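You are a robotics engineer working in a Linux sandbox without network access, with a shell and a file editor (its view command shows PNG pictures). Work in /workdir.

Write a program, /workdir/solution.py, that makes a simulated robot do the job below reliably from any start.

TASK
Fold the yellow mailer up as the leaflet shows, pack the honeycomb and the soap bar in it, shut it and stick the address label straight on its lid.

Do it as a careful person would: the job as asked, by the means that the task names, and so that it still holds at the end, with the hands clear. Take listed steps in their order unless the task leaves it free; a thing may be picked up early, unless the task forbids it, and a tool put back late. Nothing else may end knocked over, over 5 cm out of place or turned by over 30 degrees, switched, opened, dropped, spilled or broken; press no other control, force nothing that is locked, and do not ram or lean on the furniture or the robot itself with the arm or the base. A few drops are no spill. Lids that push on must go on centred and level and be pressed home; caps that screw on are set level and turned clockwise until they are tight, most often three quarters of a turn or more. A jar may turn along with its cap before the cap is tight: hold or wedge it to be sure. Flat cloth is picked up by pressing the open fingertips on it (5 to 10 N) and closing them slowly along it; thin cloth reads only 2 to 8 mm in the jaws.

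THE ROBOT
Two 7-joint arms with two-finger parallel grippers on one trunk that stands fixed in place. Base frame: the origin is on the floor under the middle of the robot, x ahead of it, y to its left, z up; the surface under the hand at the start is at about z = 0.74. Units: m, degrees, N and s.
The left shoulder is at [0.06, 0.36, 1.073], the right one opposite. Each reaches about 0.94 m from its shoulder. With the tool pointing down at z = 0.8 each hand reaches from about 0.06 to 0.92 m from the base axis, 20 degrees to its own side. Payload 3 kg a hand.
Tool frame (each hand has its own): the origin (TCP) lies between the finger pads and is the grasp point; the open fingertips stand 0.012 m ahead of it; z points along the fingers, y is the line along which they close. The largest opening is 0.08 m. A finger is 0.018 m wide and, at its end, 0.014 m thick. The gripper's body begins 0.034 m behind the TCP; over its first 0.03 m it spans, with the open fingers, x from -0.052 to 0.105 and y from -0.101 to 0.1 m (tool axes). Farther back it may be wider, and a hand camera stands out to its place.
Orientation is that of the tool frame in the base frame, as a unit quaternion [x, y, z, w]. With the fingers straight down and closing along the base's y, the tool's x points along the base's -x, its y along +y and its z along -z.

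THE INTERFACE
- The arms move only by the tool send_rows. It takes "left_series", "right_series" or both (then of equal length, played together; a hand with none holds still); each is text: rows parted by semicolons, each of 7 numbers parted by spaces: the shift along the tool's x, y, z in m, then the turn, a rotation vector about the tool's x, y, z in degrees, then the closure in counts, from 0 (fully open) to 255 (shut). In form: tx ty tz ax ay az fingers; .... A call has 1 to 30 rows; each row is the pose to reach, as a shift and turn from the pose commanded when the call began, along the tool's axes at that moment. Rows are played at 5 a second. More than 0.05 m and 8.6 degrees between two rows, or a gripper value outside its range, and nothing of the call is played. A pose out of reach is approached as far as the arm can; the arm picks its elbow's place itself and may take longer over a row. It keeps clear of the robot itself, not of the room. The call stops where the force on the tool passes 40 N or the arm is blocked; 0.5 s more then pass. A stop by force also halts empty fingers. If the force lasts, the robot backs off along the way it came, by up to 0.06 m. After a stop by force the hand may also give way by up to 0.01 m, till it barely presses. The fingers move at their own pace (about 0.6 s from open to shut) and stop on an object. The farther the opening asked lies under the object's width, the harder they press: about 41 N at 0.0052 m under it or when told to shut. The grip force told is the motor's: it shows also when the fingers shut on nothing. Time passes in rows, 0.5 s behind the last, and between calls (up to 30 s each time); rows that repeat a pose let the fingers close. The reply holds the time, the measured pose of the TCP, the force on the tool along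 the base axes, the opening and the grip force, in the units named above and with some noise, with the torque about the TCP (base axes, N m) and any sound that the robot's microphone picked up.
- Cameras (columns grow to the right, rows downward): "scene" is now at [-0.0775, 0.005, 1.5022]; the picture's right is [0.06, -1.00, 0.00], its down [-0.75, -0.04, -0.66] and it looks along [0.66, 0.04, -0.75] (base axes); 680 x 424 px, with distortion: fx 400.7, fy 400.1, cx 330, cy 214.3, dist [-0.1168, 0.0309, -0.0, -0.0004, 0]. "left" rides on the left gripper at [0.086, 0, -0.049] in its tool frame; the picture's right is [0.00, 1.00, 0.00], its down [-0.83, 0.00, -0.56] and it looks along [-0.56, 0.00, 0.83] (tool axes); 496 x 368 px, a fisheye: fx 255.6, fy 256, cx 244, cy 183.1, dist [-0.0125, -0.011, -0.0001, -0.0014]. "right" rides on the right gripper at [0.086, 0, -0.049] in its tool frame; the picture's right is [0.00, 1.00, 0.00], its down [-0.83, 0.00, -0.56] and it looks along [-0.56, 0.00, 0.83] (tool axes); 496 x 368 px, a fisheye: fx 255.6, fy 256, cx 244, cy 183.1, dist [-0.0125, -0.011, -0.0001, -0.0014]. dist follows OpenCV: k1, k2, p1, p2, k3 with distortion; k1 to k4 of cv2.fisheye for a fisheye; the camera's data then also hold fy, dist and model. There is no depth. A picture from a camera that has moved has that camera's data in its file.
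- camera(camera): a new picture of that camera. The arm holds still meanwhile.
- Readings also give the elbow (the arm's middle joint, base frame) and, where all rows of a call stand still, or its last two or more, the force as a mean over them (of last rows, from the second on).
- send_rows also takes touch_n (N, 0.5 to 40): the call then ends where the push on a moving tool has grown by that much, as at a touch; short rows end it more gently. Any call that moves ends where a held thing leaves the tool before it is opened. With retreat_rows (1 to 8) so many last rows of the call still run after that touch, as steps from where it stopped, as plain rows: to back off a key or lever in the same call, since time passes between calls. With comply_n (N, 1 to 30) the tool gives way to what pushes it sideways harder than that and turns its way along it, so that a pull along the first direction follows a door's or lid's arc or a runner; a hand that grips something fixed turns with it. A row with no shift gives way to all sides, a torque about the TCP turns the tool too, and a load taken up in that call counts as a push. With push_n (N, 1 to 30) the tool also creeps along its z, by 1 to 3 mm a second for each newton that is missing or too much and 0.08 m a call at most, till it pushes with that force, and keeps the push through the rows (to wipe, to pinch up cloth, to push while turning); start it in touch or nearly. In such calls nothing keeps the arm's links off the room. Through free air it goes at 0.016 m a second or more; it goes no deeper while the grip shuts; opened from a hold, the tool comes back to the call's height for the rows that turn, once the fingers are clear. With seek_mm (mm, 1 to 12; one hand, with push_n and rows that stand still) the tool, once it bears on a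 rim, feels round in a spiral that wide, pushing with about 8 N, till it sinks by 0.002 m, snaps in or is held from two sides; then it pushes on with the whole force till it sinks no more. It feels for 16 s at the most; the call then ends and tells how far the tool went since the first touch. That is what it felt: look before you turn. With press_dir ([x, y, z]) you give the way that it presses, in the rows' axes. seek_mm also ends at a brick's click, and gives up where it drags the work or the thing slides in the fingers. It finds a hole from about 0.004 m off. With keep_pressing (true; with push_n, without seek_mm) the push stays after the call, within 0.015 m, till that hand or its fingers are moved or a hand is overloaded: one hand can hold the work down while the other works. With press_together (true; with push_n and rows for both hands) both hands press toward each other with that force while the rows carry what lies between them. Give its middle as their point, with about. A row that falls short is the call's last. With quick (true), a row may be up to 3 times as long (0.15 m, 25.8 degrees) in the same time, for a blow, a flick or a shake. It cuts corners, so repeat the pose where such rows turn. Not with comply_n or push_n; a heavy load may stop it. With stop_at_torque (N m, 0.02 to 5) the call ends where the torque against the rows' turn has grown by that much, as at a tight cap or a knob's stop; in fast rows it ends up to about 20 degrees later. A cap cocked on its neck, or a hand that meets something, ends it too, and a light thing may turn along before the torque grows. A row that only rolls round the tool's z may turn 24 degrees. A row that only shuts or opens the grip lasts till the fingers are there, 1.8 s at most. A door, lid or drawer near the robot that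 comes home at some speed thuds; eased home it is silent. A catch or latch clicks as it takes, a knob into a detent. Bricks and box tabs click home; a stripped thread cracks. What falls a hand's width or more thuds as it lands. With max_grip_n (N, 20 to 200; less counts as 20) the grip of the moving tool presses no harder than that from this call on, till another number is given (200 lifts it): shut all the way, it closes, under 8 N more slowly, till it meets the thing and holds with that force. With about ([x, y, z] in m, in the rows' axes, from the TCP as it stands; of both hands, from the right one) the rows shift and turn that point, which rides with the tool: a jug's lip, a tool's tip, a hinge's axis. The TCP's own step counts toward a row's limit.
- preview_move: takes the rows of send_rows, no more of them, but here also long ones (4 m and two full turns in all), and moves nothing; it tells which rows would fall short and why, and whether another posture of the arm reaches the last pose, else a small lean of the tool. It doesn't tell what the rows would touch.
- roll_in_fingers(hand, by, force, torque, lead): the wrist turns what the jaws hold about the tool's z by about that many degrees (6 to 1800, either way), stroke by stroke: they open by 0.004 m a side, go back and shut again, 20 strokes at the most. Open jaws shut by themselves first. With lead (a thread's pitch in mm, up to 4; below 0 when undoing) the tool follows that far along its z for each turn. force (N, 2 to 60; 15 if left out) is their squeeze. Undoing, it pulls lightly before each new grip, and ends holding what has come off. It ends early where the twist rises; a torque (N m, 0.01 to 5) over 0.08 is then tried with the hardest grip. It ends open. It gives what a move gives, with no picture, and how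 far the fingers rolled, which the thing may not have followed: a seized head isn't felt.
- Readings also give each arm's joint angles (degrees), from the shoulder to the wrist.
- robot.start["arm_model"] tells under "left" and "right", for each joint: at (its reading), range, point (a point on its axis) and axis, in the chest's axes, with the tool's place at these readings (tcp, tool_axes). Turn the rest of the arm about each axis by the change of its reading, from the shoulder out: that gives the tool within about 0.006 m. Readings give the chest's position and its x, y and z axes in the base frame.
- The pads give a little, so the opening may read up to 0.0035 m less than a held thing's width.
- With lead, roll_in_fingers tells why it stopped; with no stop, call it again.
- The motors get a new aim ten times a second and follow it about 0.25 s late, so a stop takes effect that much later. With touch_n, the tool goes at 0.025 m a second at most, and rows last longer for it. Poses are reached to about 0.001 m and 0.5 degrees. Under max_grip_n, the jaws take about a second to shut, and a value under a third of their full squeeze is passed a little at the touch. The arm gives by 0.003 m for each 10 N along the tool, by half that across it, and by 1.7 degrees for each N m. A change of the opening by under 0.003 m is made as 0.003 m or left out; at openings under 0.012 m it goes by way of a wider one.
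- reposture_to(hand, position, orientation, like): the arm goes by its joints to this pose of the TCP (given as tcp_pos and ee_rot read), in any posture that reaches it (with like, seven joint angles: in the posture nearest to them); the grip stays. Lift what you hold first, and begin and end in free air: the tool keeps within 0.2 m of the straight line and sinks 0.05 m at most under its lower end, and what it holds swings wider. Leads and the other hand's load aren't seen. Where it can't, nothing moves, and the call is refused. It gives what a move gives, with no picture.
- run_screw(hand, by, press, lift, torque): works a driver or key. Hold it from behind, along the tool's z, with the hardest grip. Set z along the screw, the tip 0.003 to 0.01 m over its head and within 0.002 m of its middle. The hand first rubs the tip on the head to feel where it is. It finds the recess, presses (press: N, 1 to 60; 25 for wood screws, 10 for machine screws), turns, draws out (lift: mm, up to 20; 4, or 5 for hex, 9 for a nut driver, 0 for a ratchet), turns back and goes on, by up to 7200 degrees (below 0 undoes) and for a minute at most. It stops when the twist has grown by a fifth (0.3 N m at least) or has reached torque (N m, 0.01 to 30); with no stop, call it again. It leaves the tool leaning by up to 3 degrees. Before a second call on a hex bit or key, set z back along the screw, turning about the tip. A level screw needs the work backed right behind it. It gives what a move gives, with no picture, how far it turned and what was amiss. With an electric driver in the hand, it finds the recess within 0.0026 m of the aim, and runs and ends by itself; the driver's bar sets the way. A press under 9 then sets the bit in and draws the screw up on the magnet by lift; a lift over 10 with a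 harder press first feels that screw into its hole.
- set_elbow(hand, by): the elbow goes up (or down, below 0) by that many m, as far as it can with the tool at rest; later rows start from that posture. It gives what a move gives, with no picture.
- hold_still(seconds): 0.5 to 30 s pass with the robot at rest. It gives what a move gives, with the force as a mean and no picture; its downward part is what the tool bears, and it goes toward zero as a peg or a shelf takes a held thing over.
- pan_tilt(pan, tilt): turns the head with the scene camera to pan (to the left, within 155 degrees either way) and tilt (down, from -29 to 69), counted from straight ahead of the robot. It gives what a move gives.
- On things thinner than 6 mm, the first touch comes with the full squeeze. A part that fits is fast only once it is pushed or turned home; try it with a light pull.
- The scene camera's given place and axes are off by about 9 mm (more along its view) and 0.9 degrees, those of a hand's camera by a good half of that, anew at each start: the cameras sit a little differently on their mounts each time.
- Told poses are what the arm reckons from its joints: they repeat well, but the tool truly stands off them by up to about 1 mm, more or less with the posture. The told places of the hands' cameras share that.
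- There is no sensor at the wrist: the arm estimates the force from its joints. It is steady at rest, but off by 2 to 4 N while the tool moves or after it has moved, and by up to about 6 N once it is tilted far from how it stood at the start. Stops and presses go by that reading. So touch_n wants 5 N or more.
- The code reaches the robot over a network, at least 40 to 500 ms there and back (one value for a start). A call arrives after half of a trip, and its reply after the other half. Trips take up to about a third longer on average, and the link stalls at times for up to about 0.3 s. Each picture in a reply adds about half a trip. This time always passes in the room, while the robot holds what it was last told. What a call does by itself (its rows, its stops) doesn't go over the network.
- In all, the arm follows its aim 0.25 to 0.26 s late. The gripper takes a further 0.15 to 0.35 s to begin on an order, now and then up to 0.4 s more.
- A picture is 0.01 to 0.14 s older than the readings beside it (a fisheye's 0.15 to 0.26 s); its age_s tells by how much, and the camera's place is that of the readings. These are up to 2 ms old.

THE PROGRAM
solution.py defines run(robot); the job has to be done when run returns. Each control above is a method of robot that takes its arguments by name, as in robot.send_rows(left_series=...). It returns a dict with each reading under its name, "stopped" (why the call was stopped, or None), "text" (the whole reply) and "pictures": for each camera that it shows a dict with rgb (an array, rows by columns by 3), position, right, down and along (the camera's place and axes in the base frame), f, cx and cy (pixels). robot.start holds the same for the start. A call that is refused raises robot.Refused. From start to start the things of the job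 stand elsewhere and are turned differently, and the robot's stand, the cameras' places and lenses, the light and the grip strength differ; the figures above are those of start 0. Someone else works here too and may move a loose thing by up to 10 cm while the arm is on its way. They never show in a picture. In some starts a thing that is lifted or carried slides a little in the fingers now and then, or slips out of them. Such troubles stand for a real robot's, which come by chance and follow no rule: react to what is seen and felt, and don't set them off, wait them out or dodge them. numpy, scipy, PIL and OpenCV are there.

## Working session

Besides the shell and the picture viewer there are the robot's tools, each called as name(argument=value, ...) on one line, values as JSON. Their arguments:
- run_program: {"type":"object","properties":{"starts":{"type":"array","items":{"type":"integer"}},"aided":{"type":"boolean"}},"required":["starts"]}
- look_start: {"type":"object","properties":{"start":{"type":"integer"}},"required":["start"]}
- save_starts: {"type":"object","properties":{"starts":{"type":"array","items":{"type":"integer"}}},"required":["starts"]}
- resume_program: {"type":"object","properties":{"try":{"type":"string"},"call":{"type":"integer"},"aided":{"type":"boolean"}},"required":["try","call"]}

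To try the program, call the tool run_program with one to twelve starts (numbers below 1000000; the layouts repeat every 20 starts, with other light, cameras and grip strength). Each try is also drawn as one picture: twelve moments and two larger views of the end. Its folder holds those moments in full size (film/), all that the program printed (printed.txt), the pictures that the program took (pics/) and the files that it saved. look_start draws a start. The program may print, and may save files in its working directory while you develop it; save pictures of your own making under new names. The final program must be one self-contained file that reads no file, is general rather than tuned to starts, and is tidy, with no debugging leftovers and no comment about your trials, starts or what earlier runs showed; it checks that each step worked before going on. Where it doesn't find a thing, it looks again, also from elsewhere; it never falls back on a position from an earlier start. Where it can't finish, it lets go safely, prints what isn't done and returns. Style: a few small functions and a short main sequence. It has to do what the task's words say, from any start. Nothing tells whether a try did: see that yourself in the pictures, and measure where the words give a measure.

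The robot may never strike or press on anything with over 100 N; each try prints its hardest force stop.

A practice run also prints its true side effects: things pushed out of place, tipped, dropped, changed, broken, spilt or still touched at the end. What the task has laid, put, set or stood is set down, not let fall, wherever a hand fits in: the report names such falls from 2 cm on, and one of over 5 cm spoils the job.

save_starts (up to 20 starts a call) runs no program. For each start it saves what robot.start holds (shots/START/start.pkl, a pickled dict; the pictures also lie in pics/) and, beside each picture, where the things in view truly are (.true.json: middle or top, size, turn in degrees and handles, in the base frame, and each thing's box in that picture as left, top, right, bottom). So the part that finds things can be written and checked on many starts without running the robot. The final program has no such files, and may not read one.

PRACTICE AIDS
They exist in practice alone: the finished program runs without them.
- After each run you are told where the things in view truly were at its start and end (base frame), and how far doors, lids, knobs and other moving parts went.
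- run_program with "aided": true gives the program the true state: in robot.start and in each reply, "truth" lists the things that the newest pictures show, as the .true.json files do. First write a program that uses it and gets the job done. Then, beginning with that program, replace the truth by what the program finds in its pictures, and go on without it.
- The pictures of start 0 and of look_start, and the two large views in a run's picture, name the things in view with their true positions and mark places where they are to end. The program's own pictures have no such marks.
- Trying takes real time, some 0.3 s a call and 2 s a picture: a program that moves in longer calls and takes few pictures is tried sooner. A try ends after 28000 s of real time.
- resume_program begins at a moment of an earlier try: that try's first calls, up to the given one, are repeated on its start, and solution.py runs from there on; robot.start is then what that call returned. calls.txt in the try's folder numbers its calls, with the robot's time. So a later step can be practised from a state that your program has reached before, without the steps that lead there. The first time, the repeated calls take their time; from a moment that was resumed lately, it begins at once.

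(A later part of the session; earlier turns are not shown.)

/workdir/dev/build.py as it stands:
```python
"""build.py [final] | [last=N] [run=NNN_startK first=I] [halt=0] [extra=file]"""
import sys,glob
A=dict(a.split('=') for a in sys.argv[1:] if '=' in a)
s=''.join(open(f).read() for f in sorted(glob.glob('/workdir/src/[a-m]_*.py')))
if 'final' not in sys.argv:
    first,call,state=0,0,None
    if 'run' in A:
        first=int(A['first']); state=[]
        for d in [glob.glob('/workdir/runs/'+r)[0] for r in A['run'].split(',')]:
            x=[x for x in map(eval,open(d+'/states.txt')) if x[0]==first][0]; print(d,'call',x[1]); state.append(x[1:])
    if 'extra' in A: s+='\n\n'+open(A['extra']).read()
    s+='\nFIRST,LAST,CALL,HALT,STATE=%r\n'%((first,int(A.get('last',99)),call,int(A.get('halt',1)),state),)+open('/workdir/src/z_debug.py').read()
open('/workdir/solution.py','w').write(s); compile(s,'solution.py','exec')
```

run_program(starts=[6,7,8,2], aided=true)

```text
start 6: the program ran to its end; ended at 138 s after 85 calls; force stops 0; side effects: hp label is still touched; picture: runs/087_start6/film.png
truly, at the start (base frame, m): yellow mailer middle [0.392, 0.085, 0.741], turned -111.0 degrees; honeycomb middle [0.376, 0.402, 0.75], turned -145.0 degrees; yellow mailer inside top [0.396, 0.084, 0.743], turned -111.0 degrees; soap bar middle [0.63, 0.426, 0.749], turned -105.0 degrees; address label middle [0.326, -0.258, 0.815], turned -63.0 degrees; yellow mailer right lid wing middle [0.529, -0.075, 0.741], turned to 0.0 degrees (shut 90.0, open 0.0); yellow mailer lid middle [0.564, 0.019, 0.741], turned to -0.0 degrees (shut 90.0, open 0.0); yellow mailer tuck flap middle [0.646, -0.013, 0.741], turned to -0.0 degrees (shut 90.0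, open 0.0); yellow mailer back wall middle [0.479, 0.052, 0.741], turned to -0.0 degrees (shut 90.0, open 0.0); yellow mailer right back ear middle [0.437, -0.053, 0.741], turned to 0.0 degrees (shut 90.0, open 0.0); yellow mailer left inner wall middle [0.46, 0.262, 0.741], turned to 0.0 degrees (shut 90.0, open 0.0); yellow mailer left lid wing middle [0.601, 0.112, 0.741], turned to 0.0 degrees (shut 90.0, open 0.0); yellow mailer left front ear middle [0.347, 0.223, 0.741], turned to -0.0 degrees (shut 90.0, open 0.0); yellow mailer left wall top middle [0.448, 0.23, 0.741], turned to 0.0 degrees (shut 90.0, open 0.0); yellow mailer left outer wall middle [0.435, 0.197, 0.741], turned to 0.0 degrees (shut 90.0, open 0.0); yellow mailer left back ear middle [0.518, 0.157, 0.741], turned to 0.0 degrees (shut 90.0, open 0.0)
truly, at the end (base frame, m): yellow mailer middle [0.392, 0.085, 0.741], turned -111.0 degrees; honeycomb middle [0.376, 0.402, 0.75], turned -145.0 degrees; yellow mailer inside top [0.396, 0.084, 0.743], turned -111.0 degrees; soap bar middle [0.63, 0.426, 0.749], turned -105.0 degrees; address label middle [0.51, 0.094, 0.813], turned -96.0 degrees; yellow mailer left lid wing middle [0.601, 0.112, 0.741], turned to 0.0 degrees (shut 90.0, open 0.0); yellow mailer left back ear middle [0.518, 0.157, 0.741], turned to 0.0 degrees (shut 90.0, open 0.0); yellow mailer lid middle [0.564, 0.019, 0.741], turned to -0.0 degrees (shut 90.0, open 0.0); yellow mailer left outer wall middle [0.435, 0.197, 0.741], turned to 0.0 degrees (shut 90.0, open 0.0); yellow mailer back wall middle [0.479, 0.052, 0.741], turned to -0.0 degrees (shut 90.0, open 0.0); yellow mailer left wall top middle [0.448, 0.23, 0.741], turned to 0.0 degrees (shut 90.0, open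 0.0); yellow mailer tuck flap middle [0.646, -0.013, 0.741], turned to -0.0 degrees (shut 90.0, open 0.0); yellow mailer left inner wall middle [0.46, 0.262, 0.741], turned to 0.0 degrees (shut 90.0, open 0.0); yellow mailer right lid wing middle [0.529, -0.075, 0.741], turned to 0.0 degrees (shut 90.0, open 0.0); yellow mailer left front ear middle [0.347, 0.223, 0.741], turned to -0.0 degrees (shut 90.0, open 0.0); yellow mailer front wall middle [0.305, 0.119, 0.741], turned to 0.0 degrees (shut 90.0, open 0.0)
truly, parts that move: yellow mailer right lid wing turns from 90 (shut) to 0 (open) degrees: 0 at the start, 0 to 0 on the way, 0 at the end; yellow mailer lid turns from 90 (shut) to 0 (open) degrees: -0 at the start, -0 to -0 on the way, -0 at the end; yellow mailer tuck flap turns from 90 (shut) to 0 (open) degrees: -0 at the start, -0 to -0 on the way, -0 at the end; yellow mailer back wall turns from 90 (shut) to 0 (open) degrees: -0 at the start, -0 to -0 on the way, -0 at the end; yellow mailer right back ear turns from 90 (shut) to 0 (open) degrees: 0 at the start, 0 to 0 on the way, 0 at the end; yellow mailer left inner wall turns from 90 (shut) to 0 (open) degrees: 0 at the start, 0 to 0 on the way, 0 at the end; yellow mailer left lid wing turns from 90 (shut) to 0 (open) degrees: 0 at the start, 0 to 0 on the way, 0 at the end; yellow mailer left front ear turns from 90 (shut) to 0 (open) degrees: -0 at the start, -0 to -0 on the way, -0 at the end

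start 7: the program ran to its end; ended at 109 s after 72 calls; force stops 0; side effects: hp label is still touched; picture: runs/087_start7/film.png
truly, at the start (base frame, m): yellow mailer middle [0.574, -0.031, 0.741], turned -53.0 degrees; honeycomb middle [0.418, 0.189, 0.75], turned 9.0 degrees; yellow mailer inside top [0.577, -0.028, 0.743], turned -53.0 degrees; soap bar middle [0.43, 0.292, 0.749], turned 153.0 degrees; address label middle [0.557, -0.382, 0.815], turned -109.0 degrees; label feeder middle [0.588, -0.393, 0.777], turned -109.0 degrees; yellow mailer right front ear middle [0.569, -0.176, 0.741], turned to -0.0 degrees (shut 90.0, open 0.0); yellow mailer left lid wing middle [0.661, 0.162, 0.741], turned to 0.0 degrees (shut 90.0, open 0.0); yellow mailer left back ear middle [0.579, 0.114, 0.741], turned to 0.0 degrees (shut 90.0, open 0.0); yellow mailer right inner wall middle [0.689, -0.181, 0.741], turned to 0.0 degrees (shut 90.0, open 0.0); yellow mailer right wall top middle [0.668, -0.154, 0.741], turned to 0.0 degrees (shut 90.0, open 0.0); yellow mailer right outer wall middle [0.647, -0.126, 0.741], turned to 0.0 degrees (shut 90.0, open 0.0); yellow mailer front wall middle [0.5, -0.087, 0.741], turned to 0.0 degrees (shut 90.0, open 0.0); yellow mailer lid middle [0.721, 0.081, 0.741], turned to -0.0 degrees (shut 90.0, open 0.0); yellow mailer left inner wall middle [0.459, 0.12, 0.741], turned to 0.0 degrees (shut 90.0, open 0.0); yellow mailer left wall top middle [0.48, 0.093, 0.741], turned to 0.0 degrees (shut 90.0, open 0.0)
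truly, at the end (base frame, m): yellow mailer middle [0.574, -0.031, 0.741], turned -53.0 degrees; honeycomb middle [0.418, 0.189, 0.75], turned 9.0 degrees; yellow mailer inside top [0.577, -0.028, 0.743], turned -53.0 degrees; soap bar middle [0.43, 0.292, 0.749], turned 153.0 degrees; address label middle [0.55, -0.017, 0.812], turned -98.0 degrees; yellow mailer back wall middle [0.648, 0.026, 0.741], turned to -0.0 degrees (shut 90.0, open 0.0); yellow mailer left outer wall middle [0.501, 0.065, 0.741], turned to 0.0 degrees (shut 90.0, open 0.0); yellow mailer left wall top middle [0.48, 0.093, 0.741], turned to 0.0 degrees (shut 90.0, open 0.0); yellow mailer left front ear middle [0.433, 0.003, 0.741], turned to -0.0 degrees (shut 90.0, open 0.0); yellow mailer left back ear middle [0.579, 0.114, 0.741], turned to 0.0 degrees (shut 90.0, open 0.0); yellow mailer front wall middle [0.5, -0.087, 0.741], turned to 0.0 degrees (shut 90.0, open 0.0); yellow mailer left inner wall middle [0.459, 0.12, 0.741], turned to 0.0 degrees (shut 90.0, open 0.0); yellow mailer right outer wall middle [0.647, -0.126, 0.741], turned to 0.0 degrees (shut 90.0, open 0.0); yellow mailer right back ear middle [0.715, -0.064, 0.741], turned to 0.0 degrees (shut 90.0, open 0.0); yellow mailer lid middle [0.721, 0.081, 0.741], turned to -0.0 degrees (shut 90.0, open 0.0); yellow mailer right wall top middle [0.668, -0.154, 0.741], turned to 0.0 degrees (shut 90.0, open 0.0)
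truly, parts that move: yellow mailer right front ear turns from 90 (shut) to 0 (open) degrees: -0 at the start, -0 to -0 on the way, -0 at the end; yellow mailer left lid wing turns from 90 (shut) to 0 (open) degrees: 0 at the start, 0 to 0 on the way, 0 at the end; yellow mailer left back ear turns from 90 (shut) to 0 (open) degrees: 0 at the start, 0 to 0 on the way, 0 at the end; yellow mailer right inner wall turns from 90 (shut) to 0 (open) degrees: 0 at the start, 0 to 0 on the way, 0 at the end; yellow mailer right wall top turns from 90 (shut) to 0 (open) degrees: 0 at the start, 0 to 0 on the way, 0 at the end; yellow mailer right outer wall turns from 90 (shut) to 0 (open) degrees: 0 at the start, 0 to 0 on the way, 0 at the end; yellow mailer front wall turns from 90 (shut) to 0 (open) degrees: 0 at the start, 0 to 0 on the way, 0 at the end; yellow mailer lid turns from 90 (shut) to 0 (open) degrees: -0 at the start, -0 to -0 on the way, -0 at the end

start 8: the program ran to its end; ended at 122 s after 76 calls; force stops 0; side effects: hp label is still touched; picture: runs/087_start8/film.png
truly, at the start (base frame, m): yellow mailer middle [0.436, 0.03, 0.741], turned 4.0 degrees; honeycomb middle [0.359, 0.374, 0.75], turned 87.0 degrees; yellow mailer inside top [0.435, 0.034, 0.743], turned 4.0 degrees; soap bar middle [0.613, 0.251, 0.749], turned -25.0 degrees; address label middle [0.349, -0.254, 0.815], turned -120.0 degrees; yellow mailer front wall middle [0.442, -0.062, 0.741], turned to 0.0 degrees (shut 90.0, open 0.0); yellow mailer right front ear middle [0.554, -0.054, 0.741], turned to -0.0 degrees (shut 90.0, open 0.0); yellow mailer right outer wall middle [0.555, 0.038, 0.741], turned to 0.0 degrees (shut 90.0, open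 0.0); yellow mailer tuck flap middle [0.418, 0.302, 0.741], turned to -0.0 degrees (shut 90.0, open 0.0); yellow mailer right lid wing middle [0.524, 0.222, 0.741], turned to 0.0 degrees (shut 90.0, open 0.0); yellow mailer left front ear middle [0.329, -0.068, 0.741], turned to -0.0 degrees (shut 90.0, open 0.0); yellow mailer right wall top middle [0.59, 0.04, 0.741], turned to 0.0 degrees (shut 90.0, open 0.0); yellow mailer lid middle [0.424, 0.214, 0.741], turned to -0.0 degrees (shut 90.0, open 0.0); yellow mailer right inner wall middle [0.625, 0.042, 0.741], turned to 0.0 degrees (shut 90.0, open 0.0); label feeder middle [0.378, -0.271, 0.777], turned -120.0 degrees; yellow mailer left outer wall middle [0.316, 0.023, 0.741], turned to -0.0 degrees (shut 90.0, open 0.0)
truly, at the end (base frame, m): yellow mailer middle [0.436, 0.03, 0.741], turned 4.0 degrees; honeycomb middle [0.359, 0.374, 0.75], turned 87.0 degrees; yellow mailer inside top [0.435, 0.034, 0.743], turned 4.0 degrees; soap bar middle [0.613, 0.251, 0.749], turned -25.0 degrees; address label middle [0.514, 0.085, 0.808], turned -92.0 degrees; yellow mailer right outer wall middle [0.555, 0.038, 0.741], turned to 0.0 degrees (shut 90.0, open 0.0); yellow mailer right wall top middle [0.59, 0.04, 0.741], turned to 0.0 degrees (shut 90.0, open 0.0); yellow mailer right back ear middle [0.542, 0.129, 0.741], turned to 0.0 degrees (shut 90.0, open 0.0); yellow mailer back wall middle [0.43, 0.123, 0.741], turned to 0.0 degrees (shut 90.0, open 0.0); yellow mailer right inner wall middle [0.625, 0.042, 0.741], turned to 0.0 degrees (shut 90.0, open 0.0); yellow mailer right lid wing middle [0.524, 0.222, 0.741], turned to 0.0 degrees (shut 90.0, open 0.0); yellow mailer lid middle [0.424, 0.214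, 0.741], turned to -0.0 degrees (shut 90.0, open 0.0); yellow mailer right front ear middle [0.554, -0.054, 0.741], turned to -0.0 degrees (shut 90.0, open 0.0); yellow mailer left back ear middle [0.318, 0.115, 0.741], turned to 0.0 degrees (shut 90.0, open 0.0); yellow mailer front wall middle [0.442, -0.062, 0.741], turned to 0.0 degrees (shut 90.0, open 0.0); yellow mailer left lid wing middle [0.324, 0.209, 0.741], turned to 0.0 degrees (shut 90.0, open 0.0)
truly, parts that move: yellow mailer front wall turns from 90 (shut) to 0 (open) degrees: 0 at the start, 0 to 0 on the way, 0 at the end; yellow mailer right front ear turns from 90 (shut) to 0 (open) degrees: -0 at the start, -0 to -0 on the way, -0 at the end; yellow mailer right outer wall turns from 90 (shut) to 0 (open) degrees: 0 at the start, 0 to 0 on the way, 0 at the end; yellow mailer tuck flap turns from 90 (shut) to 0 (open) degrees: -0 at the start, -0 to -0 on the way, -0 at the end; yellow mailer right lid wing turns from 90 (shut) to 0 (open) degrees: 0 at the start, 0 to 0 on the way, 0 at the end; yellow mailer left front ear turns from 90 (shut) to 0 (open) degrees: -0 at the start, -0 to -0 on the way, -0 at the end; yellow mailer right wall top turns from 90 (shut) to 0 (open) degrees: 0 at the start, 0 to 0 on the way, 0 at the end; yellow mailer lid turns from 90 (shut) to 0 (open) degrees: -0 at the start, -0 to -0 on the way, -0 at the end

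start 2: the program ran to its end; ended at 101 s after 72 calls; force stops 0; side effects: hp label is still touched; picture: runs/087_start2/film.png
truly, at the start (base frame, m): yellow mailer middle [0.698, 0.131, 0.741], turned 135.0 degrees; honeycomb middle [0.689, 0.368, 0.75], turned 147.0 degrees; yellow mailer inside top [0.695, 0.128, 0.743], turned 135.0 degrees; soap bar middle [0.819, 0.354, 0.749], turned 134.0 degrees; address label middle [0.599, -0.35, 0.815], turned -78.0 degrees; yellow mailer right inner wall middle [0.564, 0.264, 0.741], turned to 0.0 degrees (shut 90.0, open 0.0); yellow mailer right wall top middle [0.589, 0.24, 0.741], turned to 0.0 degrees (shut 90.0, open 0.0); yellow mailer left lid wing middle [0.638, -0.072, 0.741], turned to 0.0 degrees (shut 90.0, open 0.0); yellow mailer right outer wall middle [0.613, 0.215, 0.741], turned to 0.0 degrees (shut 90.0, open 0.0); yellow mailer right back ear middle [0.554, 0.145, 0.741], turned to 0.0 degrees (shut 90.0, open 0.0); yellow mailer left back ear middle [0.713, -0.014, 0.741], turned to 0.0 degrees (shut 90.0, open 0.0); label feeder middle [0.631, -0.343, 0.777], turned -78.0 degrees; yellow mailer lid middle [0.568, 0.0, 0.741], turned to -0.0 degrees (shut 90.0, open 0.0); yellow mailer tuck flap middle [0.506, -0.062, 0.741], turned to -0.0 degrees (shut 90.0, open 0.0); yellow mailer right front ear middle [0.684, 0.275, 0.741], turned to -0.0 degrees (shut 90.0, open 0.0); yellow mailer right lid wing middle [0.496, 0.071, 0.741], turned to 0.0 degrees (shut 90.0, open 0.0)
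truly, at the end (base frame, m): yellow mailer middle [0.698, 0.131, 0.741], turned 135.0 degrees; honeycomb middle [0.689, 0.368, 0.75], turned 147.0 degrees; yellow mailer inside top [0.695, 0.128, 0.743], turned 135.0 degrees; soap bar middle [0.819, 0.354, 0.749], turned 134.0 degrees; address label middle [0.602, -0.014, 0.811], turned -96.0 degrees; yellow mailer lid middle [0.568, 0.0, 0.741], turned to -0.0 degrees (shut 90.0, open 0.0); yellow mailer left back ear middle [0.713, -0.014, 0.741], turned to 0.0 degrees (shut 90.0, open 0.0); yellow mailer left lid wing middle [0.638, -0.072, 0.741], turned to 0.0 degrees (shut 90.0, open 0.0); yellow mailer back wall middle [0.632, 0.065, 0.741], turned to -0.0 degrees (shut 90.0, open 0.0); yellow mailer right lid wing middle [0.496, 0.071, 0.741], turned to 0.0 degrees (shut 90.0, open 0.0); yellow mailer tuck flap middle [0.506, -0.062, 0.741], turned to -0.0 degrees (shut 90.0, open 0.0); yellow mailer right back ear middle [0.554, 0.145, 0.741], turned to 0.0 degrees (shut 90.0, open 0.0); yellow mailer left outer wall middle [0.783, 0.046, 0.741], turned to 0.0 degrees (shut 90.0, open 0.0); yellow mailer left wall top middle [0.808, 0.021, 0.741], turned to 0.0 degrees (shut 90.0, open 0.0); yellow mailer left inner wall middle [0.832, -0.003, 0.741], turned to 0.0 degrees (shut 90.0, open 0.0); yellow mailer right outer wall middle [0.613, 0.215, 0.741], turned to 0.0 degrees (shut 90.0, open 0.0)
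truly, parts that move: yellow mailer right inner wall turns from 90 (shut) to 0 (open) degrees: 0 at the start, 0 to 0 on the way, 0 at the end; yellow mailer right wall top turns from 90 (shut) to 0 (open) degrees: 0 at the start, 0 to 0 on the way, 0 at the end; yellow mailer left lid wing turns from 90 (shut) to 0 (open) degrees: 0 at the start, 0 to 0 on the way, 0 at the end; yellow mailer right outer wall turns from 90 (shut) to 0 (open) degrees: 0 at the start, 0 to 0 on the way, 0 at the end; yellow mailer right back ear turns from 90 (shut) to 0 (open) degrees: 0 at the start, 0 to 0 on the way, 0 at the end; yellow mailer left back ear turns from 90 (shut) to 0 (open) degrees: 0 at the start, 0 to 0 on the way, 0 at the end; yellow mailer lid turns from 90 (shut) to 0 (open) degrees: -0 at the start, -0 to -0 on the way, -0 at the end; yellow mailer tuck flap turns from 90 (shut) to 0 (open) degrees: -0 at the start, -0 to -0 on the way, -0 at the end
```

```bash
cd /workdir && for s in 6 7 8 2; do echo "== $s"; sed -n '/STEP 1/,$p' runs/087_start$s/log.txt | grep -E 'ARM|REFUSED|short|reach,|addre|TROUBLE|under' | cut -c1-230; done
```

```text
== 6
54 preview_move can_follow:470 ! left hand would fall short: row 2, 6 (row 2: the arm would meet the robot's body; short by 0.009 m and 0.0 degrees; another posture of the arm reaches the last pose)
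58 preview_move can_follow:470 ! right hand would fall short: row 1, 2, 3, 4, 5, 6 (row 1: the arm would meet the robot's body; short by 0.043 m and 0.0 degrees; another posture of the arm reaches the last pose)
ARM left -50,-30,124,120,-21,27,29
    under -60,-47,134,118,-17,13,35 -24,96,1247
68  exp:1274 addre(344,62,82,48,0)
69  exp:1275 lo=0.3 addre(341,68,89,48,0)
71  exp:1276 lq(-86,-32,159,122,44,6,-27) addre(342,68,95,48,13)
72  exp:1278 addre(335,71,169,47,83)
73  exp:1279 addre(5,143,161,24,80)
74  exp:1279 addre(-70,157,124,19,82)
79  exp:1281 addre(-53,115,108,16,67)
80  exp:1281 addre(-51,108,73,14,57)
== 7
ARM right -83,72,103,150,-99,95,1
    under -75,73,80,147,-118,87,9 217,-635,1153
57  exp:1274 addre(271,-225,83,-56,0)
58  exp:1275 ro=0.2 addre(272,-227,89,-56,0)
59  exp:1276 addre(274,-228,95,-56,9)
60  exp:1278 addre(282,-220,167,-58,84)
61  exp:1279 addre(5,30,122,-39,83)
66  exp:1281 addre(-21,-5,106,-44,67)
67  exp:1281 addre(-25,-11,73,-45,58)
== 8
ARM left -9,40,78,127,-88,41,3
    under 6,54,59,120,-110,39,15 333,263,1224
59  exp:1274 addre(-107,-278,84,-124,0)
60  exp:1275 lo=0.4 addre(-107,-281,90,-124,0)
61  exp:1276 addre(-107,-284,92,-124,0)
62  exp:1276 llag(0,-1,-2) addre(-107,-286,94,-124,3)
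63  exp:1278 llag(1,0,-0) addre(-92,-284,163,-125,84)
64  exp:1279 addre(77,-38,155,-102,81)
65  exp:1279 addre(132,46,117,-95,83)
70  exp:1281 addre(89,50,101,-95,68)
71  exp:1281 addre(82,49,68,-96,58)
== 2
ARM right -93,71,100,152,-106,72,-29
    under -82,73,76,147,-129,66,-20 179,-655,1145
57  exp:1274 addre(-272,409,83,147,0)
58  exp:1275 ro=0.3 addre(-272,408,89,147,0)
59  exp:1276 addre(-272,408,94,147,9)
60  exp:1278 addre(-276,400,166,145,84)
61  exp:1279 addre(-71,136,121,133,83)
66  exp:1281 addre(-41,165,105,130,66)
67  exp:1281 addre(-35,170,71,129,58)
```

```bash
cd /workdir
python3 dev/build.py
```

```text
(no output)
```

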